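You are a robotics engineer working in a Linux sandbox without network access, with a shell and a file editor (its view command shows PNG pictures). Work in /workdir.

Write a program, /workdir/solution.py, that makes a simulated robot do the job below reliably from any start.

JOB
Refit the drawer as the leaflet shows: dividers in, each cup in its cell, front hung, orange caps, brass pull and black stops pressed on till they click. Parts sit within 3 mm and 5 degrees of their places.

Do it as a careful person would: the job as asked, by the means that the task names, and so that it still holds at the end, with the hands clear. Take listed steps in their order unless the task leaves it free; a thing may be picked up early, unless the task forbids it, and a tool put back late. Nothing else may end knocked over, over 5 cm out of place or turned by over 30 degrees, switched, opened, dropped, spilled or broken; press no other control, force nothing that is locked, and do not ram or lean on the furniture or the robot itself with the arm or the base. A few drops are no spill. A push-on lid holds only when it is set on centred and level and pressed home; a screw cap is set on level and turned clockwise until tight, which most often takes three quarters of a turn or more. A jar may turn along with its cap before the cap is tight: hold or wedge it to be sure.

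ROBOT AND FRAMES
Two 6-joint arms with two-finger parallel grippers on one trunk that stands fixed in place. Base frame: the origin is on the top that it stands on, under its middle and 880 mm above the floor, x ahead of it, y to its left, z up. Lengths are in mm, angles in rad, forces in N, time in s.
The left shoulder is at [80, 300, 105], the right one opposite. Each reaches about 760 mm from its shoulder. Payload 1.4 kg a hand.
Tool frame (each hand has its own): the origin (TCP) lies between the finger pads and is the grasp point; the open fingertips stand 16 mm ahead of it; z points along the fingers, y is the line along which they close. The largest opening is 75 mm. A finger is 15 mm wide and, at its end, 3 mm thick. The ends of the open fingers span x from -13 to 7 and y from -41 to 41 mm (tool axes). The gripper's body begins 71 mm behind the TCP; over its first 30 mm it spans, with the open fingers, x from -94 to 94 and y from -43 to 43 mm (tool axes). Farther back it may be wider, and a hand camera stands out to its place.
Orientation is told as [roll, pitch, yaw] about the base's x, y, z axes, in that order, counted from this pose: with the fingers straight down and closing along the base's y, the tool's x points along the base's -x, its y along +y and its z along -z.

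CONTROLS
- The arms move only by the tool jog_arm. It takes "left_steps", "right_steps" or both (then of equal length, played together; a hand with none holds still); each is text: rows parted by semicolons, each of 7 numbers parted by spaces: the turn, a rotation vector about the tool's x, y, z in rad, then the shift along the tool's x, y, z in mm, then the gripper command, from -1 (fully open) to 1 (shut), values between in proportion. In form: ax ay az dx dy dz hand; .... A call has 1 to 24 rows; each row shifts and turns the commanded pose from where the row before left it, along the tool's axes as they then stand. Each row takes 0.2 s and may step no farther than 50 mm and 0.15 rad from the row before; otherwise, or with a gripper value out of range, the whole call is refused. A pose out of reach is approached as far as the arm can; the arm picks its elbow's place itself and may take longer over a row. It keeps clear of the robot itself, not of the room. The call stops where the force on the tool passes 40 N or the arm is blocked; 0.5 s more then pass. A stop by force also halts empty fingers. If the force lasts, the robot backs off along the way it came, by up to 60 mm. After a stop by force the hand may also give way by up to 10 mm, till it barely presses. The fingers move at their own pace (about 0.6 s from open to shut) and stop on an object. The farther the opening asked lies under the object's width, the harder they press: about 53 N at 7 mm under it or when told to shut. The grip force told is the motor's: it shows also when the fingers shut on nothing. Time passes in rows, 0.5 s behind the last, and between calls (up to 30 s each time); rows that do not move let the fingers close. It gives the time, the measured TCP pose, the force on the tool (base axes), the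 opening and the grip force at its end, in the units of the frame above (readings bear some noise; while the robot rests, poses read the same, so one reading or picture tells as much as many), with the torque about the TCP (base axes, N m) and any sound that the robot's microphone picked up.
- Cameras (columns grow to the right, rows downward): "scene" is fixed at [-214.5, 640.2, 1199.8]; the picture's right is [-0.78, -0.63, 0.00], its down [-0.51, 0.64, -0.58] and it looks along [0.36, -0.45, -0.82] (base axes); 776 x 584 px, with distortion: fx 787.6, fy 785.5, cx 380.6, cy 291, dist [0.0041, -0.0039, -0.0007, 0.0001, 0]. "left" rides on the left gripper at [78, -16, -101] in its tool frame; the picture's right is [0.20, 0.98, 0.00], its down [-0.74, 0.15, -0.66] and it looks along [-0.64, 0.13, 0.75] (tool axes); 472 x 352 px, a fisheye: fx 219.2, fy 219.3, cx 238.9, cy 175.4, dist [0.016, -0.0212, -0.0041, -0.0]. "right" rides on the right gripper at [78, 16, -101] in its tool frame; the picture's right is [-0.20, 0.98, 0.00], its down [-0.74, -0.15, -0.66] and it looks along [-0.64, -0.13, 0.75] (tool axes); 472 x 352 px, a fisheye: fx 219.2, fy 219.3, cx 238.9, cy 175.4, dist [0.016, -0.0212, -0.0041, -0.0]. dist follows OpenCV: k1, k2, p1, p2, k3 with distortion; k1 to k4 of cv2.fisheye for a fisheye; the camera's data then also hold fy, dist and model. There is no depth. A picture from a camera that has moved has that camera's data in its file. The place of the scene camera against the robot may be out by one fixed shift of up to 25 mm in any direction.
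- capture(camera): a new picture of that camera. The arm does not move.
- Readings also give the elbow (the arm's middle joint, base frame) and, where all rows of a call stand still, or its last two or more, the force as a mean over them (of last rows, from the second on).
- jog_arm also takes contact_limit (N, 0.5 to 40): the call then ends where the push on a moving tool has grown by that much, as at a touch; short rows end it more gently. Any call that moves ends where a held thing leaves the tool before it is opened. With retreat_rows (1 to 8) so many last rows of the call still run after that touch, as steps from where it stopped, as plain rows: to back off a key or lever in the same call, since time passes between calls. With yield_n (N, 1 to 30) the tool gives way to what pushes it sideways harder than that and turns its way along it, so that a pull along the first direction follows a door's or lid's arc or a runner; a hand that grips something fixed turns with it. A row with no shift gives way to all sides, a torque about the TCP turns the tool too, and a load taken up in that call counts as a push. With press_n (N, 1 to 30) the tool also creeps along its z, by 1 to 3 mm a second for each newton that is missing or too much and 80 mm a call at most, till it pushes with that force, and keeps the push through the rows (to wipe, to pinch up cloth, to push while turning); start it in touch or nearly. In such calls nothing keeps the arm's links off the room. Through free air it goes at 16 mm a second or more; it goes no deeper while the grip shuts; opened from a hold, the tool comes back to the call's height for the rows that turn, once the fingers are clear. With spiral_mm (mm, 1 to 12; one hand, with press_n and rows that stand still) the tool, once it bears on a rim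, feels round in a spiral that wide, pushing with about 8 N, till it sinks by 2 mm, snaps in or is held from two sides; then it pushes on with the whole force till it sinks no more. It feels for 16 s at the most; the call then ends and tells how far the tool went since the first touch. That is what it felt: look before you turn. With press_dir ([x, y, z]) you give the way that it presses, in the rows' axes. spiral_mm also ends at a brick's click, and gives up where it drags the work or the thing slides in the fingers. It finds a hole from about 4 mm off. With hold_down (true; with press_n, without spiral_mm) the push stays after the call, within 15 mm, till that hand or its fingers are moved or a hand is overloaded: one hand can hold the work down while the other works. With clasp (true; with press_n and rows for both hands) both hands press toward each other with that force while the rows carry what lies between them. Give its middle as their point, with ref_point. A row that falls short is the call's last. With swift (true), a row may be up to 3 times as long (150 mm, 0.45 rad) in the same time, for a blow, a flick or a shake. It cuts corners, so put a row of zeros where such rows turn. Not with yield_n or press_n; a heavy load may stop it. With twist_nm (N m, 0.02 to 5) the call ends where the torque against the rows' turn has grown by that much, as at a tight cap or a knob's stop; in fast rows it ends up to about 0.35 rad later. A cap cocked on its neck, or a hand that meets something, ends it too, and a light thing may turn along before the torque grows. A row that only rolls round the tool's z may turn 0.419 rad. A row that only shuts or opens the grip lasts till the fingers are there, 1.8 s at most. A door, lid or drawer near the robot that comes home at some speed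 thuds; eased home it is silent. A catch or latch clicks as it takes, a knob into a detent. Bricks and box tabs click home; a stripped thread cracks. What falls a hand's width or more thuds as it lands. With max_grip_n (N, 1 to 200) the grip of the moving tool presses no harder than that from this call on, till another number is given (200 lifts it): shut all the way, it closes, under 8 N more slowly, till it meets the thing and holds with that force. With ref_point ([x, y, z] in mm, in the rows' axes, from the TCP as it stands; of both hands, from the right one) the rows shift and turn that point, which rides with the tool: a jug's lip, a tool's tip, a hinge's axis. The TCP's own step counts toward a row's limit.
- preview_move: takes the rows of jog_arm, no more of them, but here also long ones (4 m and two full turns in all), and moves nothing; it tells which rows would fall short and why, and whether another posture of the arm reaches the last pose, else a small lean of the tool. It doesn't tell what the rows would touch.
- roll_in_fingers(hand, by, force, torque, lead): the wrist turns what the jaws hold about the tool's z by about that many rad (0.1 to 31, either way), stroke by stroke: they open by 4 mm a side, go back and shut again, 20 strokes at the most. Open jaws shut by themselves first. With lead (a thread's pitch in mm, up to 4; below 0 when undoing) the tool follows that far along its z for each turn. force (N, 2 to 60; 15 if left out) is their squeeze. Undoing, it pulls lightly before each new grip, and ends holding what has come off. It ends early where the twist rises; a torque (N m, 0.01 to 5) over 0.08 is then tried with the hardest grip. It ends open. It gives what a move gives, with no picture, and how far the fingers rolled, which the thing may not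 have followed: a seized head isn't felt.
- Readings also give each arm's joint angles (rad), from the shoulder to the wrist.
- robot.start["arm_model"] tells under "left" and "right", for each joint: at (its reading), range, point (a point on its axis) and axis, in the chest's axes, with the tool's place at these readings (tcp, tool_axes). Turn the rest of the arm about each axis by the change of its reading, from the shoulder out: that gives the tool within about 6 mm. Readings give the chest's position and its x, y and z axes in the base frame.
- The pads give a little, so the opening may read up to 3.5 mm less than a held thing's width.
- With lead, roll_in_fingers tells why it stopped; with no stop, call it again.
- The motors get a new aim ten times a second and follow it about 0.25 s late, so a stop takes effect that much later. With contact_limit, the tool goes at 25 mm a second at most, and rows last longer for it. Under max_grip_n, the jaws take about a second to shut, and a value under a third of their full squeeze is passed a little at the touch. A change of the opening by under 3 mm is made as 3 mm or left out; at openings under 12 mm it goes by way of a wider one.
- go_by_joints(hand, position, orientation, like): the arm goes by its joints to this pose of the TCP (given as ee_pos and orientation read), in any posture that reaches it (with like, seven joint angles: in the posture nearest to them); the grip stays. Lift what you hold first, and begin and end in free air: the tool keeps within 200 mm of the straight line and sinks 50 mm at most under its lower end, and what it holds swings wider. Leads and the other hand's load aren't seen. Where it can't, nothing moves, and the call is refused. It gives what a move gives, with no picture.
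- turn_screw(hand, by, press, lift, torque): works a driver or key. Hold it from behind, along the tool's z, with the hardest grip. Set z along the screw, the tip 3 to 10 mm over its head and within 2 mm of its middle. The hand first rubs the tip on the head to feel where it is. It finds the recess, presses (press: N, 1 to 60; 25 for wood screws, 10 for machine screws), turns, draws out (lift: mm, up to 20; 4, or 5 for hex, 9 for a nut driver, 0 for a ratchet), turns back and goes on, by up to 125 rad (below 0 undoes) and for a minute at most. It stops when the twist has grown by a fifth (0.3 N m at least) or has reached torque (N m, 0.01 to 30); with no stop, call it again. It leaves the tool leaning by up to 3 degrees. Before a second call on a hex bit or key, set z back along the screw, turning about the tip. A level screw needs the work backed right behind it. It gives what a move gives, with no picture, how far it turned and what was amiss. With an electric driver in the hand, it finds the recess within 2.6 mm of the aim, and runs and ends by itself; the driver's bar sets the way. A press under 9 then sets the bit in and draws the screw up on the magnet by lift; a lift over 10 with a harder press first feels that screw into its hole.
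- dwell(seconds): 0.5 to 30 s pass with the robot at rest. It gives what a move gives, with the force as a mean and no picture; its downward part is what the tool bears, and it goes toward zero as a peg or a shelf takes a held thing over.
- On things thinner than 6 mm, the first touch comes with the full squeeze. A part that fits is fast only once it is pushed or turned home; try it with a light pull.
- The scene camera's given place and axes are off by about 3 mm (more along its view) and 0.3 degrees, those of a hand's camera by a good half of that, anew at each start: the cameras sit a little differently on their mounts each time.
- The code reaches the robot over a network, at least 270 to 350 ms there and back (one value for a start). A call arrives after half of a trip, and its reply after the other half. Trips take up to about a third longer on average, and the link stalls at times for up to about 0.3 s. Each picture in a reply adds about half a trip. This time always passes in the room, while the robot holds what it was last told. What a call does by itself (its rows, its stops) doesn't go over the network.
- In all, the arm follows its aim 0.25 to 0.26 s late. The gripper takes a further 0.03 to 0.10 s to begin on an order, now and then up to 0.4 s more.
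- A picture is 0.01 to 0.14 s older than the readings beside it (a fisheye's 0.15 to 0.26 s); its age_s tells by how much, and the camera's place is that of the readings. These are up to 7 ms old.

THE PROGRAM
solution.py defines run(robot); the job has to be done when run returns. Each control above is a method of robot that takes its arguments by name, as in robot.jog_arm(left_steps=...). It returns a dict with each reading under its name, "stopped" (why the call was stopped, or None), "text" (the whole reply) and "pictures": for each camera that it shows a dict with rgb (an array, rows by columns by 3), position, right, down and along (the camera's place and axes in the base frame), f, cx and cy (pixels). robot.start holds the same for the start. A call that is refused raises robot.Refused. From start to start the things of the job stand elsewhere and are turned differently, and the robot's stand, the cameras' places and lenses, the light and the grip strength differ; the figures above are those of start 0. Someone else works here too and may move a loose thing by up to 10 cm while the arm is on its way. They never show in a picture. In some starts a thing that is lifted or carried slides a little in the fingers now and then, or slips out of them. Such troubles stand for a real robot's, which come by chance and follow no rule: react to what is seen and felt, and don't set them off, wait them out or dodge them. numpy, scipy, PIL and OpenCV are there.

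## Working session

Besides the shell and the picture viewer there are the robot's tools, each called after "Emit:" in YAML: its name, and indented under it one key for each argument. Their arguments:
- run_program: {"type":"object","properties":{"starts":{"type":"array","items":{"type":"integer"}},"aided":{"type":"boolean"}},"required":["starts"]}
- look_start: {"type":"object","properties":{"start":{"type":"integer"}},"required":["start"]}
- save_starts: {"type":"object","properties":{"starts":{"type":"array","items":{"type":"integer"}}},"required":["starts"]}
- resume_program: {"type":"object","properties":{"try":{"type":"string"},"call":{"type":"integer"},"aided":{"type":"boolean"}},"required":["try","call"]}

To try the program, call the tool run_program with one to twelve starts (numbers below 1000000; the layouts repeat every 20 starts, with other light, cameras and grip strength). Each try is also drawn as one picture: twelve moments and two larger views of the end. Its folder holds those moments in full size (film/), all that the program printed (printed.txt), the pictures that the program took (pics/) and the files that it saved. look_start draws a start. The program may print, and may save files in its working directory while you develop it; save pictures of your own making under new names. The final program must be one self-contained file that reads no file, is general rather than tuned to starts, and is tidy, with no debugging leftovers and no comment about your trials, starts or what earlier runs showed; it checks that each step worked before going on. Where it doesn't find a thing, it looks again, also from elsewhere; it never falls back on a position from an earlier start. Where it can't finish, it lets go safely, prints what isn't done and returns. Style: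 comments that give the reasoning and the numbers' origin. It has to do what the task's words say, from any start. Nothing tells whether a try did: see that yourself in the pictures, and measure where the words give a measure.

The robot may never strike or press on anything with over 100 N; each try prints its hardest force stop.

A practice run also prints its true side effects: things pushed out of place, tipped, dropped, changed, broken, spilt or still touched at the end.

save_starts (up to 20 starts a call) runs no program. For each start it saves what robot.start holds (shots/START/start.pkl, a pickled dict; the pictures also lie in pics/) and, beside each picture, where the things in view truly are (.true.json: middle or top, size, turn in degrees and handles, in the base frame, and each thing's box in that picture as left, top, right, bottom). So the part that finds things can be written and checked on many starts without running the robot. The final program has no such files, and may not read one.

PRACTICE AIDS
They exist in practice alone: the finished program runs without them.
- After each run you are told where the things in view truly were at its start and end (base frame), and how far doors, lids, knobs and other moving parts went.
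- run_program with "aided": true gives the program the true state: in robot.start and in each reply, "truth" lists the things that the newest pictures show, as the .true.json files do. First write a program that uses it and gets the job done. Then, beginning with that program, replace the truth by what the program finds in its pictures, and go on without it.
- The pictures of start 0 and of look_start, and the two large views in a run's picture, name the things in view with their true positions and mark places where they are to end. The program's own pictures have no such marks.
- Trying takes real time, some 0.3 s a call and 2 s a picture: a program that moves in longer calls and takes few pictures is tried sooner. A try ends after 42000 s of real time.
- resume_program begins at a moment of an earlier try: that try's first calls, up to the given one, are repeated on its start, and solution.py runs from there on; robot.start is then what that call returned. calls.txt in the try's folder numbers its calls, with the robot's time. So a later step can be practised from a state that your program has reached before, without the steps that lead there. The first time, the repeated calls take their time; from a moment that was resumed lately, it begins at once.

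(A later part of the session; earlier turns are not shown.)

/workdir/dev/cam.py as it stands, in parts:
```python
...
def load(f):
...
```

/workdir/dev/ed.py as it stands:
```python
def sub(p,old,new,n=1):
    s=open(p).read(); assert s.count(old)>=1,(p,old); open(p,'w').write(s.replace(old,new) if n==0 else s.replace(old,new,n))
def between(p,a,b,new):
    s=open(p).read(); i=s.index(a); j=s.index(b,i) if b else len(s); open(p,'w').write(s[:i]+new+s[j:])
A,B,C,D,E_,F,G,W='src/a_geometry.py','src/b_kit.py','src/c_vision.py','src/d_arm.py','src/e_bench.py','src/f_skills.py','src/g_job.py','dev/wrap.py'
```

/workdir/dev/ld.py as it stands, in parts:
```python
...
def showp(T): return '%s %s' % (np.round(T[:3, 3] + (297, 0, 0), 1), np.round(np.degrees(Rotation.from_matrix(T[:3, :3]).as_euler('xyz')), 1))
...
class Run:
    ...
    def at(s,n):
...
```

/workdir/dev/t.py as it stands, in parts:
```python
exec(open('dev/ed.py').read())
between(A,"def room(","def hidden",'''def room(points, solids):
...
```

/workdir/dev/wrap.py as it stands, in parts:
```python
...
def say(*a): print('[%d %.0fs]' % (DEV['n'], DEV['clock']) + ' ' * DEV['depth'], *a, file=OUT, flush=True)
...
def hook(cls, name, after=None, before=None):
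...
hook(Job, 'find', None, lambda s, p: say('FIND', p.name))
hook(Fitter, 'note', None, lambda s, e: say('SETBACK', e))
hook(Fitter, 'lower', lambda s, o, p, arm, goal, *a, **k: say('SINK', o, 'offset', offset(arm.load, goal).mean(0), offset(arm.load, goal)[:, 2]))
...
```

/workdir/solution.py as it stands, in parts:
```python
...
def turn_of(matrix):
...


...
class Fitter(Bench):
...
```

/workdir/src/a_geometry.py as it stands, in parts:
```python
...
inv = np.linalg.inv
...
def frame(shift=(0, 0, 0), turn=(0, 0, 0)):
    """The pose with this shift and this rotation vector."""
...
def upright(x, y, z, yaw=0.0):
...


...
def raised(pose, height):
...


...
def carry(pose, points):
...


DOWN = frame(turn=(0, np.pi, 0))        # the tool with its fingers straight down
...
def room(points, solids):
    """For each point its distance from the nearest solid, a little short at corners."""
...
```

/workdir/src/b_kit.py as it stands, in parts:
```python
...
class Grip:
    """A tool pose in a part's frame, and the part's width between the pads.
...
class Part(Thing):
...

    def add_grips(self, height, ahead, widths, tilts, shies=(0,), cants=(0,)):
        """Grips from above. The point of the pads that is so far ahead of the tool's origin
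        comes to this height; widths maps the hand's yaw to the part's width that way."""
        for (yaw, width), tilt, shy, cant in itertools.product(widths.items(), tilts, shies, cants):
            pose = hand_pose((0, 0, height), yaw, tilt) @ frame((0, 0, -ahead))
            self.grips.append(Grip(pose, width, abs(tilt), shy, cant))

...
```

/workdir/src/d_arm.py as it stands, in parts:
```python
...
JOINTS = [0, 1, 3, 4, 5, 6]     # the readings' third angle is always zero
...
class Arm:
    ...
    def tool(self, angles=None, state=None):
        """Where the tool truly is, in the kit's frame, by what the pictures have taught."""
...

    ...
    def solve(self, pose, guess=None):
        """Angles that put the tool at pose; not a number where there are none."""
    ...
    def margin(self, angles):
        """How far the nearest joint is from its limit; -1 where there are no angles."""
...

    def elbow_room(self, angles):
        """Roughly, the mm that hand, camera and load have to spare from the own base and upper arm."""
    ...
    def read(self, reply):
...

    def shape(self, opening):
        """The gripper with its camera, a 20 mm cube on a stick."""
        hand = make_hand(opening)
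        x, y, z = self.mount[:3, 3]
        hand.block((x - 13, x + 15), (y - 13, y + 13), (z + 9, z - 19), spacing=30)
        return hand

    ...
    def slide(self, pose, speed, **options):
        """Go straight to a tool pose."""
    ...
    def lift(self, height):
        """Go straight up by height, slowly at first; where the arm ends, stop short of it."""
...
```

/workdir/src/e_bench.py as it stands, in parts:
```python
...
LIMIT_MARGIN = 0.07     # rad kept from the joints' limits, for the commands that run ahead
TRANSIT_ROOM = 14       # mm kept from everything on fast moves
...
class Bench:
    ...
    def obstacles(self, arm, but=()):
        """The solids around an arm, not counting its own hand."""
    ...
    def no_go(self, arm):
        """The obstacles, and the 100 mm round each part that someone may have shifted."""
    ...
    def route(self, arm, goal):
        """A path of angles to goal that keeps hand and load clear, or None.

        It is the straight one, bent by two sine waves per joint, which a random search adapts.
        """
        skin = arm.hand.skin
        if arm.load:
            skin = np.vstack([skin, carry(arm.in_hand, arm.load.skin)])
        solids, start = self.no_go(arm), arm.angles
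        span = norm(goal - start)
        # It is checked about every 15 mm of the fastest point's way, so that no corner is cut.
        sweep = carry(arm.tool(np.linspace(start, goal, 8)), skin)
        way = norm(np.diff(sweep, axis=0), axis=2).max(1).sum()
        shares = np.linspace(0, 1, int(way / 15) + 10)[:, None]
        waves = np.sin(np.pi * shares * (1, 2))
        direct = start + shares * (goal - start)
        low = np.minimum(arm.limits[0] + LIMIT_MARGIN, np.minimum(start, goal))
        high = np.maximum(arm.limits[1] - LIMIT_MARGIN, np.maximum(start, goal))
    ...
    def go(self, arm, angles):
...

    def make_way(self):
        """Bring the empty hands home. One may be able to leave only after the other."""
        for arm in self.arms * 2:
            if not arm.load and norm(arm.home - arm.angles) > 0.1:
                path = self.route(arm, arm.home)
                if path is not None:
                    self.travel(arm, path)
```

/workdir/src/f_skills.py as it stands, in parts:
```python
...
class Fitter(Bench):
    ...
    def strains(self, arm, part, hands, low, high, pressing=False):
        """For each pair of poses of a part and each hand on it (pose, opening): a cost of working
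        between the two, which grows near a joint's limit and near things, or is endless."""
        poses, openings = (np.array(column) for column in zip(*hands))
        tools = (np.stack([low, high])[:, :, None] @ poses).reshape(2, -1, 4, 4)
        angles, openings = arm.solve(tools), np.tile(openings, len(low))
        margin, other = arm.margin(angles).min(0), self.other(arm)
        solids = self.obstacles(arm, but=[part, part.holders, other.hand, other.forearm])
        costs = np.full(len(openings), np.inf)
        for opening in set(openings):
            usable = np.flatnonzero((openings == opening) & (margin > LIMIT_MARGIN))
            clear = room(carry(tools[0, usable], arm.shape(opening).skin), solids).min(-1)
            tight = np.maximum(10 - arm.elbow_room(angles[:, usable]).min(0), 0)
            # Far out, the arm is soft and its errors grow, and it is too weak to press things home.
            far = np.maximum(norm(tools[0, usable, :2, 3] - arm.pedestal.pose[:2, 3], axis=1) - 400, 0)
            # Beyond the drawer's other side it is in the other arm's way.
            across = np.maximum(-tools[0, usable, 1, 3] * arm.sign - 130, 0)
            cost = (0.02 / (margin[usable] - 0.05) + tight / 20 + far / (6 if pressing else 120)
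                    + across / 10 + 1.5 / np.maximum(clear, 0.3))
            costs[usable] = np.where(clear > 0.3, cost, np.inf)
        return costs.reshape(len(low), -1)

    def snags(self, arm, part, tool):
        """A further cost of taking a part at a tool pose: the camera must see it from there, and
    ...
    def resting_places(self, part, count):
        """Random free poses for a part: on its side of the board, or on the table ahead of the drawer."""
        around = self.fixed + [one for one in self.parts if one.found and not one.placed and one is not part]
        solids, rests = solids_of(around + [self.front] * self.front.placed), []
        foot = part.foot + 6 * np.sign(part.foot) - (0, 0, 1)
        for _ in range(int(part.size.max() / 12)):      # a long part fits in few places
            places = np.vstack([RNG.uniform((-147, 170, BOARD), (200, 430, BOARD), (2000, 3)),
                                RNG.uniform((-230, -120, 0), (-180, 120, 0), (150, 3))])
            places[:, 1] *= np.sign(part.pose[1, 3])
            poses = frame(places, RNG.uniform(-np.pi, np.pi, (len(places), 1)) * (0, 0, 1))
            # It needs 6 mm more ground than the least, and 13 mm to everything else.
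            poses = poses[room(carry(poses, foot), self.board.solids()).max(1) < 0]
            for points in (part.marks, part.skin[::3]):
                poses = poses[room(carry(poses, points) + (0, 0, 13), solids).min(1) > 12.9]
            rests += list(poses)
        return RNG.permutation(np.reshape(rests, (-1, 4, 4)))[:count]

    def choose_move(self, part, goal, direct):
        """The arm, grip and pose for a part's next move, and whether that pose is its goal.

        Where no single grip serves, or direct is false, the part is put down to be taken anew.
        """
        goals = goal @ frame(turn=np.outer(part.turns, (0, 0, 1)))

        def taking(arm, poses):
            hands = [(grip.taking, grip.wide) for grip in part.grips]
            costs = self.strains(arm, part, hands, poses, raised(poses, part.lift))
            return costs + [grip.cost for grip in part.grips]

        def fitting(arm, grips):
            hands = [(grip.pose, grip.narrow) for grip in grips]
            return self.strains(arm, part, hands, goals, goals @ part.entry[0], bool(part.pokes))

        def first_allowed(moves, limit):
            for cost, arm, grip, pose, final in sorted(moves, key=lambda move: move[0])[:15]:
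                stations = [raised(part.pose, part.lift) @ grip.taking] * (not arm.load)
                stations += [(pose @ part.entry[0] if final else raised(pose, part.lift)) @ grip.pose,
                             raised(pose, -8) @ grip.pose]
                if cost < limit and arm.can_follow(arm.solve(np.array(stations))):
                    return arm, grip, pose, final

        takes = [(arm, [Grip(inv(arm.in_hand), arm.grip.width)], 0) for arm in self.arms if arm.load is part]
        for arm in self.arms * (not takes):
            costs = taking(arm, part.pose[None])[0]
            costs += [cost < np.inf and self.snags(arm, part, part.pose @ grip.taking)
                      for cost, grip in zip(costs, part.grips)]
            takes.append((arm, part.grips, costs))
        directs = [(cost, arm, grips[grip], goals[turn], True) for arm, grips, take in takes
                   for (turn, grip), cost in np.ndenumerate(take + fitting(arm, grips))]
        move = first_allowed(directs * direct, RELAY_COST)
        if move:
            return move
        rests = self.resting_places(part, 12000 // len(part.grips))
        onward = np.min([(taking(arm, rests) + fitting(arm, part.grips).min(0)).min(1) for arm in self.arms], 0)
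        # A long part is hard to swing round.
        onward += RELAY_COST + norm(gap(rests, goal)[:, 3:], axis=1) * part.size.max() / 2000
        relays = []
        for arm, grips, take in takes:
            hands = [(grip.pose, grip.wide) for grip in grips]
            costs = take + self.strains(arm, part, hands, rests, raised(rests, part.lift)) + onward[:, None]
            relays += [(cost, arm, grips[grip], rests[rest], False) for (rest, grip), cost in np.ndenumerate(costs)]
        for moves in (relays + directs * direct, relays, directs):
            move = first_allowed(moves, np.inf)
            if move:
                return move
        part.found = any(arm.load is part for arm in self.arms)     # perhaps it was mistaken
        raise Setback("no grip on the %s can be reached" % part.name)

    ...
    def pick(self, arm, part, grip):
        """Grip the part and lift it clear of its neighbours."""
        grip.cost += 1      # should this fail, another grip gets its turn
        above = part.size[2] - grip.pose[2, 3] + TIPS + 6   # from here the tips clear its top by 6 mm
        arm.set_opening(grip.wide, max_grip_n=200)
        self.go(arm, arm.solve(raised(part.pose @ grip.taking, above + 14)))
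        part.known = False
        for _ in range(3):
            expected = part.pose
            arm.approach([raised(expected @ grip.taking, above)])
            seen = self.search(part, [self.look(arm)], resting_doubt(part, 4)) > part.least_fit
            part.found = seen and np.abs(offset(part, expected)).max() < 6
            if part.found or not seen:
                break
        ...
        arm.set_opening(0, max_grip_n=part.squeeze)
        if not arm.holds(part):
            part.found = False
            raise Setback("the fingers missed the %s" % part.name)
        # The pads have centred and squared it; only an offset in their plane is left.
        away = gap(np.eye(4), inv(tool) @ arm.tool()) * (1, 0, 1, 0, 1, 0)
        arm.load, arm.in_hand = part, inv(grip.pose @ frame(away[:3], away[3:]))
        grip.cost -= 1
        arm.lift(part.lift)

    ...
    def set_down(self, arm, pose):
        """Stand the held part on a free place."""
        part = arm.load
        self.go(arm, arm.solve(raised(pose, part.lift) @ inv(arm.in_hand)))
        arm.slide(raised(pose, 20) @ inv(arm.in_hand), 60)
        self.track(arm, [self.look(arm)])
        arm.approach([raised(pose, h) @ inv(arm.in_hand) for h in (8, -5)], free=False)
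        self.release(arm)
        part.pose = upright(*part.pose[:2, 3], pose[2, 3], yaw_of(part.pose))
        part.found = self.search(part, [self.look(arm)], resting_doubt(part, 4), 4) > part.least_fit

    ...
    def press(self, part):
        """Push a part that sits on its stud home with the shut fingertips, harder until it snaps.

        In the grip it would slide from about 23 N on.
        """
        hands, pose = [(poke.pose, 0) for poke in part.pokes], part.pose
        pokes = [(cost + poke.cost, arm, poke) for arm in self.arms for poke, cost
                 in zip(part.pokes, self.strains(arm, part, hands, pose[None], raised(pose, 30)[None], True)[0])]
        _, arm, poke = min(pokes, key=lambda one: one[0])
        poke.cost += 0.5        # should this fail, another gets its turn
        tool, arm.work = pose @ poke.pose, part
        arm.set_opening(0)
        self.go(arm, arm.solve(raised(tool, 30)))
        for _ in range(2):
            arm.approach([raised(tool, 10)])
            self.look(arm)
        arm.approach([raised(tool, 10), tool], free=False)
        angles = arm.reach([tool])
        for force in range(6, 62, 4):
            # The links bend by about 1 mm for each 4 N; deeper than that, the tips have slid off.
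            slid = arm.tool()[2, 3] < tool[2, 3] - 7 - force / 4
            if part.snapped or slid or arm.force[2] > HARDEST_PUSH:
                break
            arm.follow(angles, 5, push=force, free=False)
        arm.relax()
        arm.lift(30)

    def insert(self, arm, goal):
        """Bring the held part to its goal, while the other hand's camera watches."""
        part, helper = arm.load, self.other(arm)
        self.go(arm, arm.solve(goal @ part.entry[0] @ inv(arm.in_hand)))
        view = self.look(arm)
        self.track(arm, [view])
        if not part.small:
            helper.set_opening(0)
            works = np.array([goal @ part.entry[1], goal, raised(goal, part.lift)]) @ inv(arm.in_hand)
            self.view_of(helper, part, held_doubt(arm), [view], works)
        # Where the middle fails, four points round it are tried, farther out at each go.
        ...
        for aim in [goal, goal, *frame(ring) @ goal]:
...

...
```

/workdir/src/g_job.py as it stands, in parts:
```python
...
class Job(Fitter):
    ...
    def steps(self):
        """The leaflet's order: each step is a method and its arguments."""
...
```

```bash
cd /workdir; cat > dev/t19.py <<'EOF'
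# calls in a range with the arm's state: t19.py RUN from to
exec(open('/workdir/dev/ld.py').read())
r=Run(sys.argv[1]); a,b=int(sys.argv[2]),int(sys.argv[3])
for e in r.log:
    if a<=e['n']<=b:
        if e['k'] in('jog_arm','go_by_joints'):
            s=e['side'][0].split('_')[0] if e['side'] else e['kw']['hand']; x=e['r']
            print(e['n'],s[0],'pos',np.array(x[s+'_ee_pos']),'F',np.array(x[s+'_contact_force']),'T',np.array(x[s+'_torque']),'q',np.array(x[s+'_joint angles'])[JOINTS],'op',x[s+'_opening'],(x['stopped'] or '')[:20])
        elif e['k']=='follow':
            arm=getattr(r.job,e['side']); r.at(e['n']); print('     err mrad',np.round((e['q1']-e['aim'])*1e3),'aim',showp(arm.tool(e['aim'])@DOWN),'got',showp(arm.tool(e['q1'])@DOWN))
EOF
python3 dev/t19.py 026_start79 816 830; sed -n '758,815p' runs/026_start79/out.txt | grep "grip\|SETBACK" | sed -E 's/ +/ /g' | cut -c1-130; ls runs/026_start79/film
```

```text
817 l pos [297.8 137.1 303.8] F [ 0.3 -0.9 -1. ] T [ 0.06  0.05 -0.02] q [ 0.83 -0.45  1.73  0.92  1.94 -0.15] op 38.0 
818 l pos [124.7  -9.2 130.1] F [-6.8  6.1 34.2] T [ 0.01 -0.74  0.26] q [ 1.39 -0.13  1.96  0.81  1.55 -0.24] op 37.6 
819 l pos [126.  -11.2 138.5] F [-1.9  1.6  4.7] T [ 0.08 -0.12  0.02] q [ 1.39 -0.14  1.95  0.81  1.55 -0.25] op 38.0 stopped in row 3 (le
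820 l pos [124.2  -4.9 150.9] F [-0.9  3.3 -1.9] T [-0.03 -0.08  0.02] q [ 1.39 -0.13  1.88  0.91  1.55 -0.25] op 38.0 
     err mrad [ 1.  6. 31. -2. -1.  1.] aim [132.4  -6.8 156.6] [  7.9 -27.2 -95.1] got [131.   -1.3 145. ] [  7.2 -25.3 -94.8]
822 l pos [124.6  -4.8 151.1] F [-0.1 -0.2  1.3] T [ 0.01 -0.03 -0.04] q [ 1.39 -0.13  1.88  0.91  1.55 -0.25] op 38.0 
823 l pos [296.1 302.2 163.6] F [-3.1  0.3 -2.9] T [-0.01 -0.04  0.03] q [-0.03 -0.09  1.74  1.35  1.54 -0.04] op 38.0 
     err mrad [-6. -9. -5. -4. -2. -9.] aim [294.  299.9 159.2] [-0.3 -6.3  0. ] got [295.5 301.3 162.1] [-0.3 -7.3 -0.1]
825 l pos [295.7 302.2 163.8] F [-2.4 -1.1 -1.8] T [ 0.06 -0.03  0.03] q [-0.03 -0.09  1.74  1.35  1.54 -0.04] op 38.0 
827 l pos [247.2 -84.1 411.9] F [-0.4 -1.3 -2.1] T [0.06 0.05 0.07] q [ 1.11 -0.11  1.33  0.56  1.5  -0.18] op 38.0 
828 l pos [126.1 -47.5 110. ] F [-1.4 -6.5 16.5] T [ 0.3  -0.35 -0.11] q [ 1.39 -0.05  2.    0.6   1.51 -0.25] op 38.0 
829 l pos [127.2 -54.2 115. ] F [ 1.2 -1.4 -0.6] T [-0.02 -0.04 -0.02] q [ 1.39 -0.06  2.    0.58  1.52 -0.25] op 38.0 
830 l pos [128.8 -54.7 147. ] F [-0.6 -0.2 -2.1] T [-0.02 -0.01  0.  ] q [ 1.38 -0.07  1.89  0.69  1.52 -0.25] op 38.0 
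     err mrad [ 1. -7. -4. -6.  0.  1.] aim [134.  -49.7 135. ] [  7.8 -32.9 -96.4] got [134.1 -51.5 139. ] [  8.1 -33.7 -96.6]
[819 1618s] SETBACK the left arm stopped: stopped in row 3 (left hand): the force on the tool passed its limit at 41 N (the readin
[824 1628s] grip left black stop pick [118.4 44.3 20.4] [ -0. -8.6 -92. ] w 18 place [403.4 121.4 106.2] [ 0. -8.6 -60. ] final
[829 1644s] SETBACK the left arm is held up
[836 1657s] grip left black stop pick [118.4 44.3 20.4] [ -0. -8.6 -92. ] w 18 place [403.4 121.4 106.2] [ 0. -8.6 -60. ] final
[841 1672s] SETBACK the left arm is held up
[848 1682s] grip left black stop pick [118.4 44.3 20.4] [ -0. -8.6 -92. ] w 18 place [403.4 121.4 106.2] [ 0. -8.6 -60. ] final
[853 1713s] SETBACK the left arm is held up
[861 1726s] grip left black stop pick [118.4 44.3 20.4] [ -0. -8.6 -92. ] w 18 place [403.4 121.4 106.2] [ 0. -8.6 -60. ] final
[865 1756s] SETBACK the left arm is held up
[873 1767s] grip right black stop pick [118.3 42.7 20.5] [ -0. -0. 118.] w 18 place [99.9 83.2 20.5] [ 0. -0. 102.9] RELAY
[896 1841s] grip left black stop pick [99.5 89.1 19.4] [ 0. -25.8 -77.1] w 18 place [401.8 124.1 105.2] [ 0. -25.8 -60. ] final
[904 1860s] SETBACK the fingers do not come down over the black stop
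00_0s.png
01_47s.png
02_124s.png
03_180s.png
04_290s.png
05_456s.png
06_694s.png
07_908s.png
08_1116s.png
09_1308s.png
10_1611s.png
11_1975s.png
```

```bash
cd /workdir; sed -n '755,915p' runs/026_start74/out.txt | grep "grip\|SETBACK\|SINK\|CHECK\|STEP" | sed -E 's/ +/ /g' | cut -c1-130;  python3 dev/t19.py 026_start74 825 826 | cut -c1-170; python3 dev/t19.py 026_start74 966 967| cut -c1-170; echo;  python3 dev/t19.py 026_start79 900 904| cut -c1-170; echo; grep -B9 -m1 "do not come" runs/026_start83/out.txt | grep "grip\|search" | cut -c1-170;  python3 dev/t19.py 026_start83 702 705| cut -c1-170
```

```text
[820 1558s] grip left black stop pick [113.4 101.7 20.3] [ -0. -8.6 -91.1] w 18 place [403.4 121.4 106.2] [ 0. -8.6 -60. ] final
[826 1576s] SETBACK the left arm is held up
[837 1586s] grip left black stop pick [107.1 100.2 18.5] [ 0. -34.4 -1.1] w 18 place [404.2 126.2 104.4] [ 0. -34.4 -90. ] final
[857 1634s] SINK False offset [ 0.59 -0.77 6.63] [6.63 6.63]
[865 1649s] SINK False offset [0.33 0. 5.63] [5.63 5.63]
[873 1665s] SINK False offset [-0.75 0.52 5.43] [5.43 5.43]
[881 1681s] SINK False offset [-0.25 0.2 6.13] [6.13 6.13]
[889 1697s] SINK False offset [-0.05 0.23 6.22] [6.22 6.22]
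[897 1712s] SINK False offset [0.17 0.03 6.81] [6.81 6.81]
[899 1716s] SETBACK the black stop does not go in
[901 1718s] grip left black stop pick [406.6 126.6 149.1] [ 0.7 -34.6 -90.1] w 18 place [404.2 126.5 103.7] [ 0. -34.5 -90. ] fina
[908 1732s] SINK False offset [-0.08 0.29 5.79] [5.79 5.79]
[918 1751s] SINK False offset [-0.08 -0.74 5.8 ] [5.8 5.8]
[926 1767s] SINK False offset [ 0.47 -0.29 5.85] [5.85 5.85]
[934 1782s] SINK False offset [ 0.67 -0.19 5.96] [5.96 5.96]
[941 1796s] SINK True offset [-0.24 0.62 -0.94] [-0.94 -0.94]
[945 1802s] CHECK yes
[967 1862s] SETBACK the left arm stopped: stopped in row 5 (left hand): the arm was blocked (hand on something outside); the comma
825 l pos [105.9  71.5  65.9] F [-5.3  6.6 21.3] T [-1.33 -0.91  0.03] q [ 1.39 -0.24  2.27  0.82  1.53 -0.25] op 37.5 
826 l pos [106.   70.1  69.5] F [-1.8  2.5  4.2] T [-0.37 -0.29 -0.06] q [ 1.39 -0.26  2.26  0.82  1.53 -0.25] op 37.8 
966 l pos [400.2 116.6 109. ] F [ 0.7 -0.1 30.8] T [-0.07  0.03  0.02] q [0.38 0.36 1.47 1.3  1.56 1.91] op 0.0 
     err mrad [-0. 25. 21. -5. 16.  3.] aim [404.2 119.5 115.8] [-0.  0. 90.] got [401.8 123.5 100.9] [ 1.9 -1.7 90.1]
967 l pos [402.4 115.  120.1] F [ 0.  -0.2  7.5] T [0.04 0.02 0.02] q [0.38 0.34 1.45 1.3  1.56 1.91] op 0.0 stopped in row 5 (le

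900 l pos [90.5 87.4 54. ] F [0.5 0.  1.6] T [0.08 0.03 0.03] q [ 1.42 -0.48  2.5   0.65  1.58  0.06] op 38.0 
     err mrad [ 6. -8.  8.  4.  3.  8.] aim [99.5 89.1 50. ] [  0.  -25.8 -77.1] got [97.9 91.8 48.8] [ -0.1 -25.6 -77. ]
901 l pos [92.6 86.9 40.2] F [-0.4  0.3  0.9] T [ 0.05  0.07 -0.03] q [ 1.41 -0.47  2.54  0.59  1.58  0.06] op 38.0 
     err mrad [ 3. -7.  7.  2.  3.  2.] aim [99.5 89.1 36. ] [  0.  -25.8 -77.1] got [98.8 91.2 35. ] [  0.1 -25.7 -77.2]
903 l pos [94.1 77.9 33.7] F [-6.8  9.4 13.8] T [-1.47 -1.2   0.26] q [ 1.42 -0.44  2.57  0.51  1.58  0.06] op 37.6 
     err mrad [  6. -22. -20.  17.   6.  -0.] aim [99.6 86.8 19.5] [ -0.  -25.8 -77.1] got [100.   82.7  28.7] [  0.2 -27.2 -77.4]
904 l pos [93.6 76.7 35.6] F [-2.6  6.2  6.7] T [-0.9  -0.76  0.07] q [ 1.42 -0.45  2.57  0.51  1.58  0.06] op 37.6 

[698 1356s] grip right brass pull pick [ 182.3 -292.7   39.1] [-0.  -8.6 90.3] w 40.4 place [169.2  -1.3 120.9] [ 0.  -8.6 90. ] final
[703 1384s]  search brass pull 1 fit 0.36 moved [ 1.5   0.01 -0.04 -0.07  0.14 -5.49] at [ 183.8 -291.4   22.2] [-0. -0.  0.]
702 r pos [ 183.6 -290.5   64.1] F [-0.9  0.9  2.3] T [ 0.    0.06 -0.03] q [ 0.19 -0.61  2.47  1.24  1.4  -1.38] op 60.7 
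     err mrad [ 0. 13. -2. -2. -1.  1.] aim [ 182.3 -292.7   59.9] [-0.  -8.6 90.3] got [ 182.6 -292.4   59. ] [ 0.5 -8.5 90.2]
704 r pos [ 187.3 -290.3   50.4] F [ 0.3 -0.1  0.9] T [ 0.    0.08 -0.02] q [ 0.19 -0.59  2.52  1.17  1.4  -1.38] op 60.7 
     err mrad [  5.  11. -30.  17.   1.  -3.] aim [ 183.8 -292.7   39.1] [-0.  -8.6 90. ] got [ 187.2 -291.5   45.6] [-0.1 -8.6 90.5]
705 r pos [ 187.3 -289.7   51. ] F [ 1.   0.1 -0.4] T [ 0.   -0.04  0.03] q [ 0.19 -0.6   2.52  1.17  1.4  -1.38] op 60.7 
```

```bash
cd /workdir; python3 - <<'EOF'
exec(open('dev/ed.py').read())
sub(F,"""        costs = np.full(len(openings), np.inf)
""","""        solids[solids[..., 2] < -0.99, 3] = -1e4    # the hand comes from above, so it gets under nothing
        costs = np.full(len(openings), np.inf)
""")
sub(F,"""            clear = room(carry(tools[0, usable], arm.shape(opening).skin), solids).min(-1)
""","""            # The place of the fingers' ends is known best; the rest of the hand needs more room.
            skin = arm.shape(opening).skin
            rooms = room(carry(tools[0, usable], skin), solids)
            clear = np.stack([rooms[:, skin[:, 2] > -30].min(1), rooms[:, skin[:, 2] <= -30].min(1) / 4])
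""")
sub(F,"""+ across / 10 + 1.5 / np.maximum(clear, 0.3))
            costs[usable] = np.where(clear > 0.3, cost, np.inf)""","""+ across / 10 + (1.5 / np.maximum(clear, 0.3)).sum(0))
            costs[usable] = np.where(clear.min(0) > 0.3, cost, np.inf)""")
sub(E_,"""        skin = arm.hand.skin
        if arm.load:
            skin = np.vstack([skin, carry(arm.in_hand, arm.load.skin)])
        solids, start = self.no_go(arm), arm.angles
""","""        skin, solids, start = arm.skin(), self.no_go(arm), arm.angles
""")
sub(D,"""    def shape(self, opening):""","""    def skin(self):
        \"\"\"Points on the hand and its load, in the tool's frame.\"\"\"
        return np.vstack([self.hand.skin, carry(self.in_hand, self.load.skin)]) if self.load else self.hand.skin

    def shape(self, opening):""")
sub(E_,"""    def make_way(self):""","""    def headroom(self, arm, tool, least):
        \"\"\"How far above a tool pose fast moves may begin or end, as far as the arm reaches.\"\"\"
        heights = least + np.arange(0, 130, 10)
        tools = frame(np.outer(heights, (0, 0, 1))) @ tool
        usable = np.logical_and.accumulate(arm.margin(arm.solve(tools)) > LIMIT_MARGIN)
        clear = room(carry(tools, arm.skin()), self.obstacles(arm, but=[arm.load])).min(1)
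        return heights[np.argmax(usable * np.clip(clear, 0, TRANSIT_ROOM))]

    def descend(self, arm, tool):
        \"\"\"Go to a tool pose; where it is tight there, from straight above.\"\"\"
        height = self.headroom(arm, tool, 0)
        self.go(arm, arm.solve(raised(tool, height)))
        if height:
            arm.slide(tool, 50, settle=1)

    def rise(self, arm, least):
        arm.lift(self.headroom(arm, arm.tool(), least))

    def make_way(self):""")
sub(F,"self.go(arm, arm.solve(raised(part.pose @ grip.taking, above + 14)))","self.descend(arm, raised(part.pose @ grip.taking, above + 14))")
sub(F,"arm.lift(part.lift)","self.rise(arm, part.lift)",0)
sub(F,"self.go(arm, arm.solve(raised(pose, part.lift) @ inv(arm.in_hand)))","self.descend(arm, raised(pose, part.lift) @ inv(arm.in_hand))")
sub(F,"self.go(arm, arm.solve(raised(tool, 30)))","self.descend(arm, raised(tool, 30))")
sub(F,"arm.lift(30)","self.rise(arm, 30)")
sub(F,"self.go(arm, arm.solve(goal @ part.entry[0] @ inv(arm.in_hand)))","self.descend(arm, goal @ part.entry[0] @ inv(arm.in_hand))")
sub(W,"hook(Fitter, 'note'","hook(Bench, 'headroom', lambda s, o, p, arm, tool, least: o > least and say('headroom', least, '->', o))\nhook(Fitter, 'note'")
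EOF
grep -n "lift(" src/*.py | grep -v "def \|part.lift)" ; export OMP_NUM_THREADS=1; timeout 550 python3 dev/dry.py 026_start74 0
```

```text
src/e_bench.py:321:        arm.lift(self.headroom(arm, arm.tool(), least))
src/f_skills.py:331:            arm.lift(max(part.entry[1, 2, 3] - offset(part, goal)[:, 2].mean(), 0) + 3)
src/f_skills.py:362:                arm.lift(max(135 - arm.hand.pose[2, 3], 25))
l long divider pick [330. 408.  43.] [  0.  -14.9   0. ] place [331.   0.  57.] [  0.  -14.9 -90. ]  [True, True, True] 0s 2s
l long divider pick [330. 371.  43.] [  0.  -10.3   0. ] place [263.   0.  57.] [  0.  -10.3 -90. ]  [True, True, True] 0s 2s
l short divider pick [285. 334.  43.] [  0.  -30.4   0. ] place [297. -90.  57.] [  0.  -30.4   0. ]  [True, True, True] 0s 1s
l short divider pick [285. 297.  43.] [  0.  -20.1   0. ] place [297. -30.  57.] [  0.  -20.1   0. ]  [True, True, True] 0s 1s
l short divider pick [285. 260.  43.] [  0.  -14.9   0. ] place [297.  30.  57.] [  0.  -14.9   0. ]  [True, True, True] 0s 0s
l short divider pick [285. 223.  43.] [  0.  -14.9   0. ] place [297.  90.  57.] [  0.  -14.9   0. ]  [True, True, True] 0s 1s
r blue cup pick [ 310.7 -227.    72. ] [  0.  -25.8   0. ] place [361.2   0.   86. ] [  0.  -25.8   0. ]  [True, True, True] 0s 0s
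r red cup pick [ 310.7 -309.    72. ] [  0.  -25.8   0. ] place [292.7  60.   86. ] [  0.  -25.8   0. ]  [True, True, True] 0s 0s
r yellow cup pick [ 402.7 -244.    72. ] [  0.  -25.8   0. ] place [292.7 -60.   86. ] [  0.  -25.8   0. ]  [True, True, True] 0s 1s
r white cup pick [ 404.  -326.    72.6] [  0.  -17.2   0. ] place [225.5   0.   86.6] [  0.  -17.2   0. ]  [True, True, True] 0s 1s
r front pick [ 340.  -410.5   94. ] [ 0.  -8.6  0. ] place [ 300.4 -379.1   94. ] [   0.    -8.6 -105.6] RELAY [True, True, True] 18s 18s
r front pick [ 300.4 -379.1   94. ] [ 0.  -8.6 74.4] place [176.   0. 107.] [ 0.  -8.6 90. ]  [True, True, True] 0s 7s
r orange cap pick [ 250.  -213.    36.5] [  0.  -0. -60.] place [ 210.  -126.   109.1] [ 0. -0. 30.]  [True, True, True] 1s 1s
r orange cap pick [ 253.3 -259.    36. ] [ 0.  17.2  0. ] place [  78.2 -119.1   20. ] [   0.    17.2 -167.5] RELAY [True, True, True] 20s 24s
l orange cap pick [  81.4 -118.4   20.5] [   0.    -0.  -107.5] place [210.  126.  109.1] [ -0.   0. -30.]  [True, True, True] 1s 2s
r brass pull pick [ 183.  -293.3   38.9] [ 0.  -8.6 90. ] place [169.2  -1.3 120.9] [ 0.  -8.6 90. ]  [True, True, True] 18s 18s
r black stop pick [ 247.2 -304.4   36. ] [ -0.  -17.2 -30. ] place [ 402.6 -122.8  105.8] [  0.  -17.2  60. ]  [True, True, True] 1s 1s
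r black stop pick [ 193.  -213.    36.5] [ -0.   0. -30.] place [106.7 100.2  20.5] [ 0.  -0.  90.7] RELAY [True, True, True] 19s 23s
l black stop pick [103.9 101.8  20. ] [  0.   17.2 150.7] place [404.2 123.3 105.8] [ 0.  17.2 90. ]  [True, True, True] 1s 4s
```

```bash
cd /workdir; python3 - <<'EOF'
exec(open('dev/ed.py').read())
sub(B,"Grip(pose, width, abs(tilt), shy, cant))","Grip(pose, width, max(tilt, -4 * tilt), shy, cant))")
sub(B,"""widths maps the hand's yaw to the part's width that way.\"\"\"""","""widths maps the hand's yaw to the part's width that way.
        A hand that leans backward costs more, since its flare then comes low.\"\"\"""")
EOF
grep " grip " runs/026_start76/out.txt | sed -E 's/^\[[^]]*\] +//; s/ +/ /g' | cut -c1-150; export OMP_NUM_THREADS=1; timeout 550 python3 dev/dry.py 026_start76 10 | sed -E 's/ +/ /g'
```

```text
grip left long divider pick [329.2 371.3 43. ] [ -0.2 -14.9 0.1] w 6 place [331. 0. 57.] [ 0. -14.9 -90. ] final
grip left long divider pick [329.5 408.4 43.4] [ -0. -10.2 -0. ] w 6 place [263. 0. 57.] [ 0. -10.3 -90. ] final
grip left short divider pick [284.3 259.9 42.7] [ -0.1 -30.3 0.1] w 6 place [297. -90. 57.] [ 0. -30.4 0. ] final
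grip left short divider pick [284.6 297. 42.8] [ -0. -25.1 -0. ] w 6 place [297. -30. 57.] [ 0. -25.2 0. ] final
grip left short divider pick [284.7 223.1 42.7] [ -0. -25. 0.1] w 6 place [297. 30. 57.] [ 0. -25.2 0. ] final
grip left short divider pick [284.5 334.3 42.9] [ 0.1 -19.9 -0.1] w 6 place [297. 90. 57.] [ 0. -20.1 0. ] final
grip right blue cup pick [ 310.8 -226.6 72.5] [ -0.1 -25.8 0.3] w 52 place [361.2 0. 86. ] [ 0. -25.8 0. ] final
grip right red cup pick [ 309.2 -308.5 71.6] [ 0.1 -34.4 0.1] w 52 place [291.4 60. 85.3] [ 0. -34.4 0. ] final
grip right yellow cup pick [ 402.2 -244. 71.8] [ 0.1 -25.7 0.3] w 52 place [292.7 -60. 86. ] [ 0. -25.8 0. ] final
grip right white cup pick [ 403.6 -325.7 73. ] [ 0.1 -17.2 0.6] w 52 place [225.5 0. 86.6] [ 0. -17.2 0. ] final
grip right front pick [ 339.5 -409.9 95.4] [ 0. -8.6 -0.2] w 18 place [ 340.3 -365.2 94. ] [ 0. -8.6 -102.7] RELAY
grip right front pick [ 340. -367.4 94.1] [-0.2 -8.6 77.3] w 18 place [176. 0. 107.] [ 0. -8.6 90. ] final
grip right orange cap pick [ 249.8 -212.9 36.5] [ 0. -0. -0.] w 16 place [ 210. -126. 109.1] [ 0. -0. 30.] final
grip right orange cap pick [ 249.7 -259. 36.6] [-0. -0. 60.] w 16 place [113.8 53.6 20.5] [ 0. -0. 93.7] RELAY
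grip left orange cap pick [114.2 56.2 20. ] [ -0. -17.2 -86.3] w 16 place [207.2 127.6 108.6] [ 0. -17.2 -30. ] final
grip right brass pull pick [ 182.6 -292.6 39.3] [-0.1 -8.4 90.4] w 40.4 place [169.2 -1.3 120.9] [ 0. -8.6 90. ] final
grip right black stop pick [ 191.3 -212. 36.3] [ 0. -8.6 -30. ] w 18 place [ 403.4 -121.4 106.2] [ 0. -8.6 60. ] final
grip right black stop pick [ 249.5 -305.8 36.5] [ 0. -0. -60.] w 18 place [111.5 114.7 20.5] [ -0. -0. 111.9] RELAY
grip left black stop pick [113. 114.8 20.3] [ -0. -8.6 -128.2] w 18 place [403.4 121.4 106.2] [ 0. -8.6 -60. ] final
r front pick [ 340. -410.5 94. ] [ 0. -8.6 0. ] place [ 317.9 -370.4 94. ] [ 0. -8.6 -103.9] RELAY [True, True, True] 19s 19s
r front pick [ 317.9 -370.4 94. ] [ 0. -8.6 76.1] place [176. 0. 107.] [ 0. -8.6 90. ] [True, True, True] 0s 5s
r orange cap pick [ 250. -213. 36.5] [ 0. -0. -60.] place [ 210. -126. 109.1] [ 0. -0. 30.] [True, True, True] 1s 1s
r orange cap pick [ 250. -259. 36.5] [ 0. -0. 0.] place [ 69.9 110.2 20.5] [ 0. -0. 145.9] RELAY [True, True, True] 20s 24s
l orange cap pick [ 68.3 110.3 20.4] [-0. -8.6 -4.1] place [208.6 126.8 109. ] [ 0. -8.6 -30. ] [True, True, True] 1s 2s
r brass pull pick [ 183. -293.3 38.9] [ 0. -8.6 90. ] place [169.2 -1.3 120.9] [ 0. -8.6 90. ] [True, True, True] 19s 19s
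r black stop pick [ 247.2 -307.6 36. ] [ 0. -17.2 30. ] place [ 404.2 -123.3 105.8] [ 0. -17.2 90. ] [True, True, True] 1s 1s
r black stop pick [ 188.9 -220.2 32.8] [ -0. -48.7 60. ] place [ 101.1 -117.8 16.8] [ 0. -48.7 93.8] RELAY [True, True, True] 21s 22s
l black stop pick [ 100.5 -109.5 20.5] [ 0. -0. -86.2] place [404.2 120. 106.3] [ 0. -0. 90.] [True, True, True] 1s 3s
```

```bash
cd /workdir; cat > dev/mc3.py <<'EOF'
exec(open('/workdir/dev/mc.py').read().split('rng=')[0])
k=int(sys.argv[2])
for i,s in enumerate(job.steps()):
    if not i: continue
    _,part,goal=s
    if i==k: break
    part.pose=goal; part.placed=True
arm=job.right
for x,y in eval(sys.argv[3]):
    part.pose=upright(x-297,y,16); print(x,y); L=[]
    c=job.strains(arm,part,[(g.taking,g.wide) for g in part.grips],part.pose[None],raised(part.pose,part.lift)[None])[0]
    so=job.obstacles(arm,but=[part]); so[so[...,2]<-.99,3]=-1e4
    for g,cc in zip(part.grips,c):
        if cc==np.inf: continue
        T=part.pose@g.taking; q=arm.solve(np.array([T,raised(T,part.lift)])); m=arm.margin(q).min(); sk=arm.shape(g.wide).skin
        ro=room(carry(T,sk),so); e=np.round(np.degrees(Rotation.from_matrix((T@DOWN)[:3,:3]).as_euler('xyz')))
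        L.append((cc+g.cost+job.snags(arm,part,T),'[%d,%d c%.1f+%.1f m%.2f tips %.1f body %.0f elb %.0f]'%(e[2],-e[1],cc+g.cost,job.snags(arm,part,T),m,ro[sk[:,2]>-30].min(),ro[sk[:,2]<=-30].min(),arm.elbow_room(q).min())))
    print(*[l for _,l in sorted(L)[:9]],sep='\n')
EOF
python3 dev/mc3.py 026_start76 16 '((193,-213),)'
```

```text
193 -213
[-30,0 c1.0+0.0 m0.37 tips 4.5 body 10 elb 27]
[-30,-17 c2.0+0.0 m0.29 tips 3.2 body 20 elb 40]
[-90,-17 c2.1+0.0 m0.35 tips 3.2 body 17 elb 12]
[-60,-17 c2.1+0.0 m0.33 tips 2.8 body 17 elb 27]
[-30,9 c2.2+0.0 m0.40 tips 3.8 body 4 elb 20]
[0,-17 c3.0+0.0 m0.24 tips 3.2 body 5 elb 42]
[-30,-34 c3.7+0.0 m0.17 tips 2.6 body 11 elb 48]
[-90,-34 c4.4+0.0 m0.36 tips 2.6 body 7 elb 1]
[0,-34 c4.7+0.0 m0.09 tips 2.6 body 5 elb 43]
```

```bash
cd /workdir; python3 - <<'EOF'
exec(open('dev/ed.py').read())
between(F,"        def taking(arm, poses):","        def fitting(",'''        def taking(arm, grips, poses):
            hands = [(grip.taking, grip.wide) for grip in grips]
            return self.strains(arm, part, hands, poses, raised(poses, part.lift)) + [grip.cost for grip in grips]

''')
between(F,"            costs = taking(arm, part.pose[None])[0]","        directs = [",'''            costs = taking(arm, part.grips, part.pose[None])[0]
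            costs += [cost < np.inf and self.snags(arm, part, part.pose @ grip.taking)
                      for cost, grip in zip(costs, part.grips)]
            usable = np.flatnonzero(costs < np.inf)
            takes += [(arm, [part.grips[i] for i in usable], costs[usable])] * bool(len(usable))
''')
between(F,"        rests = self.resting_places(part, 12000","        # A long part is hard",'''        plain = sorted(part.grips, key=lambda grip: grip.cost)[:48]
        rests = self.resting_places(part, 12000 // len(plain))
        onward = np.min([(taking(arm, plain, rests) + fitting(arm, plain).min(0)).min(1) for arm in self.arms], 0)
''')
sub(F,"(-180, 120, 0), (150, 3))","(-180, 120, 0), (400, 3))")
EOF
export OMP_NUM_THREADS=1; (timeout 550 python3 dev/dry.py 026_start77 11 | sed -E 's/ +/ /g' > v/d2.txt &);  timeout 550 python3 dev/dry.py 026_start76 11 | sed -E 's/ +/ /g'; sleep 5; cat v/d2.txt
```

```text
r orange cap pick [ 250. -213. 36.5] [ 0. -0. -60.] place [ 210. -126. 109.1] [ 0. -0. 30.] [True, True, True] 0s 1s
r orange cap pick [ 250. -259. 36.5] [ 0. -0. 0.] place [92.7 94.6 20.5] [ 0. -0. 107.7] RELAY [True, True, True] 13s 16s
l orange cap pick [92.2 96.2 20.4] [ 0. -8.6 -72.3] place [208.6 126.8 109. ] [ 0. -8.6 -30. ] [True, True, True] 0s 1s
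r brass pull pick [ 183. -293.3 38.9] [ 0. -8.6 90. ] place [169.2 -1.3 120.9] [ 0. -8.6 90. ] [True, True, True] 12s 12s
r black stop pick [ 247.2 -307.6 36. ] [ 0. -17.2 30. ] place [ 404.2 -123.3 105.8] [ 0. -17.2 90. ] [True, True, True] 0s 0s
r black stop pick [ 193. -216.3 36. ] [ 0. 17.2 -90. ] place [ 65. -111.5 20. ] [ 0. 17.2 -163. ] RELAY [True, True, True] 9s 13s
l black stop pick [ 68.2 -110.6 20.5] [ 0. -0. -133.] place [404.2 120. 106.3] [ 0. -0. 90.] [True, True, True] 0s 2s
r orange cap pick [ 250. -213. 36.5] [ 0. -0. -60.] place [ 210. -126. 109.1] [ 0. -0. 30.] [True, True, True] 0s 1s
r orange cap pick [ 250. -259. 36.5] [ 0. -0. 0.] place [108.2 89.5 20.5] [ 0. -0. 99.2] RELAY [True, True, True] 12s 15s
l orange cap pick [107.4 94.2 19.4] [ -0. -25.8 -80.8] place [210. 130.8 108. ] [ 0. -25.8 -90. ] [True, True, True] 0s 1s
r brass pull pick [ 183. -293.3 38.9] [ 0. -8.6 90. ] place [169.2 -1.3 120.9] [ 0. -8.6 90. ] [True, True, True] 12s 12s
r black stop pick [ 248.6 -306.8 36.4] [ 0. -8.6 30. ] place [ 404.2 -121.6 106.2] [ 0. -8.6 90. ] [True, True, True] 0s 0s
r black stop pick [ 193. -216.3 36. ] [ 0. 17.2 -90. ] place [ 65. -111.5 20. ] [ 0. 17.2 -163. ] RELAY [True, True, True] 9s 12s
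l black stop pick [ 68.2 -110.6 20.5] [ 0. -0. -133.] place [404.2 120. 106.3] [ 0. -0. 90.] [True, True, True] 0s 2s
```

```bash
cd /workdir; python3 - <<'EOF'
exec(open('dev/ed.py').read())
sub(F,"""        goals = goal @ frame(turn=np.outer(part.turns, (0, 0, 1)))

        def taking(""","""        goals = part.alike(goal)

        def taking(""")
sub(F,"""        goals = goal @ frame(turn=np.outer(part.turns, (0, 0, 1)))
        goal, doubt""","""        goals = part.alike(goal)
        goal, doubt""")
sub(B,"    def add_grips(","""    def alike(self, poses):
        \"\"\"For each pose in turn, all the poses that look the same.\"\"\"
        return (poses[..., None, :, :] @ frame(turn=np.outer(self.turns, (0, 0, 1)))).reshape(-1, 4, 4)

    def add_grips(""")
sub(F,"""            usable = np.flatnonzero(costs < np.inf)
            takes += [(arm, [part.grips[i] for i in usable], costs[usable])] * bool(len(usable))
""","""            usable = np.argsort(costs)[:np.isfinite(costs).sum()]
            takes += [(arm, [part.grips[i] for i in usable], costs[usable])] * bool(len(usable))
""")
sub(F,"Grip(inv(arm.in_hand), arm.grip.width)], 0)","Grip(inv(arm.in_hand), arm.grip.width)], [0])")
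between(F,"        relays = []\n","        for moves in (relays",'''        relays, rests, onward = [], part.alike(rests), np.repeat(onward, len(goals))
        for arm, grips, take in takes:
            hands = [(grip.pose, grip.wide) for grip in grips[:48 // len(goals)]]
            costs = take[:len(hands)] + self.strains(arm, part, hands, rests, raised(rests, part.lift)) + onward[:, None]
            relays += [(cost, arm, grips[grip], rests[rest], False) for (rest, grip), cost in np.ndenumerate(costs)]
''')
EOF
export OMP_NUM_THREADS=1; (timeout 550 python3 dev/dry.py 026_start77 10 | sed -E 's/ +/ /g' > v/d2.txt &);  timeout 550 python3 dev/dry.py 026_start76 10 | sed -E 's/ +/ /g'; sleep 8; grep -A1 RELAY v/d2.txt
```

```text
r front pick [ 340. -410.5 94. ] [ 0. -0. 0.] place [ 333.9 -373. 94. ] [ 0. -0. -111.1] RELAY [True, True, True] 10s 10s
r front pick [ 333.9 -373. 94. ] [ 0. -8.6 68.9] place [176. 0. 107.] [ 0. -8.6 90. ] [True, True, True] 0s 4s
r orange cap pick [ 250. -213. 36.5] [ 0. -0. -60.] place [ 210. -126. 109.1] [ 0. -0. 30.] [True, True, True] 0s 1s
r orange cap pick [ 248.4 -259. 36.4] [ 0. -8.6 0. ] place [ 68.9 -109.5 20.4] [ 0. -8.6 6.6] RELAY [True, True, True] 13s 13s
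l orange cap pick [ 70.5 -109.3 20.5] [ 0. -0. -113.4] place [210. 126. 109.1] [ -0. -0. -30.] [True, True, True] 0s 1s
r brass pull pick [ 183. -293.3 38.9] [ 0. -8.6 90. ] place [169.2 -1.3 120.9] [ 0. -8.6 90. ] [True, True, True] 11s 11s
r black stop pick [ 247.2 -307.6 36. ] [ 0. -17.2 30. ] place [ 404.2 -123.3 105.8] [ 0. -17.2 90. ] [True, True, True] 0s 0s
r black stop pick [ 193. -213. 36.5] [ -0. 0. -30.] place [ 68.6 116.5 20.5] [ 0. -0. 130.9] RELAY [True, True, True] 13s 16s
l black stop pick [ 65.5 117.6 20. ] [ 0. -17.2 -19.1] place [404.2 123.3 105.8] [ 0. -17.2 -90. ] [True, True, True] 0s 2s
r front pick [ 340. -410.5 94. ] [ 0. -0. 0.] place [ 347.1 -388. 94. ] [ 0. -0. -99.3] RELAY [True, True, True] 11s 11s
r front pick [ 347.1 -388. 94. ] [ 0. -0. 80.7] place [176. 0. 107.] [ 0. -0. 90.] [True, True, True] 0s 7s
--
r orange cap pick [ 250. -259. 36.5] [ 0. -0. 0.] place [ 74.9 115. 20.5] [ 0. 0. 140.4] RELAY [True, True, True] 12s 15s
l orange cap pick [ 71.7 115.5 20. ] [ 0. -17.2 -9.6] place [207.2 127.6 108.6] [ 0. -17.2 -30. ] [True, True, True] 0s 1s
--
r black stop pick [ 193. -213. 36.5] [ -0. 0. -30.] place [ 90.5 115. 20.5] [ 0. -0. 109.] RELAY [True, True, True] 13s 15s
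l black stop pick [ 85.8 115.9 19.4] [ 0. -25.8 -11. ] place [401.8 124.1 105.2] [ 0. -25.8 -60. ] [True, True, True] 0s 1s
```

```bash
cd /workdir; grep -h "RELAY" runs/02[0356]*/out.txt | grep -v front | sed -E 's/.*place \[ *([-0-9.]+) +([-0-9.]+).*/\1 \2/' | awk '{printf "(%d,%d) ", $1,$2}' | tr ' ' '\n' | sort -t'(' -k2 -n | head -24 | tr '\n' ' '
```

```text
(67,114) (70,-105) (71,-116) (71,108) (74,-105) (77,-97) (78,88) (81,62) (84,107) (85,-104) (87,104) (88,107) (92,-98) (92,79) (93,-121) (93,-98) (93,98) (95,111) (95,87) (99,109) (99,59) (99,83) (100,-62) (100,45) 
```

View /workdir/runs/026_start76/film/11_1828s.png

```text
The path /workdir/runs/026_start76/film/11_1828s.png does not exist. Please provide a valid path.
```

```bash
cd /workdir; cat mk.py; cat > dev/x_lean.py <<'EOF'
_ch = Fitter.choose_move
def _choose(self, part, goal, direct):
    if not getattr(part, 'forced', 0):
        part.forced = 1; keep = part.grips
        def tilt(g): return round(float(np.arcsin(np.clip(g.pose[2, 0], -1, 1))), 2)
        def cant(g): return round(abs(float(turn_of((inv(g.pose) @ g.taking)[:3, :3])[0])), 2)
        k = sum(p.placed for p in self.parts)
        want = {0: lambda g: cant(g) > 0, 1: lambda g: cant(g) > 0 and abs(tilt(g)) == .3, 2: lambda g: cant(g) > 0, 3: lambda g: abs(tilt(g)) == .85 and not cant(g),
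                4: lambda g: abs(tilt(g)) == .85, 5: lambda g: g.cost > 2.3}[k]
        for g in keep:
            if not want(g): g.cost += 2.8
        try: return _ch(self, part, goal, direct)
        finally:
            for g in keep:
                if not want(g): g.cost -= 2.8
    return _ch(self, part, goal, direct)
Fitter.choose_move = _choose
EOF
python3 mk.py dev '(0,7,8,9,10,15,16)' -xdev/x_lean.py; tail -5 solution.py
```

```text
# mk.py final | mk.py dev STEPS [resume_run step] [-v] [-xFILE]
import sys,glob,pickle,zlib,base64
a=[x for x in sys.argv[1:] if not x.startswith('-')]
src=''.join(open(f).read() for f in sorted(glob.glob('src/*.py')))
if a[0]=='dev':
    res=''
    if len(a)>2:
        st=pickle.load(open(glob.glob('runs/%s*/log.pkl'%a[2])[0],'rb'))['states'][int(a[3])]; print('resume at call',pickle.loads(st)['n']); res=base64.b64encode(zlib.compress(st)).decode()
    src+=open('dev/wrap.py').read()+'\nSTEPS=%s\nVERBOSE=%s\nRESUME=%r\n'%(a[1],'-v' in sys.argv,res)
    for x in sys.argv:
        if x.startswith('-x'): src+=open(x[2:]).read()
compile(src,'s','exec'); open('solution.py','w').write(src)
        finally:
            for g in keep:
                if not want(g): g.cost -= 2.8
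    return _ch(self, part, goal, direct)
Fitter.choose_move = _choose
```

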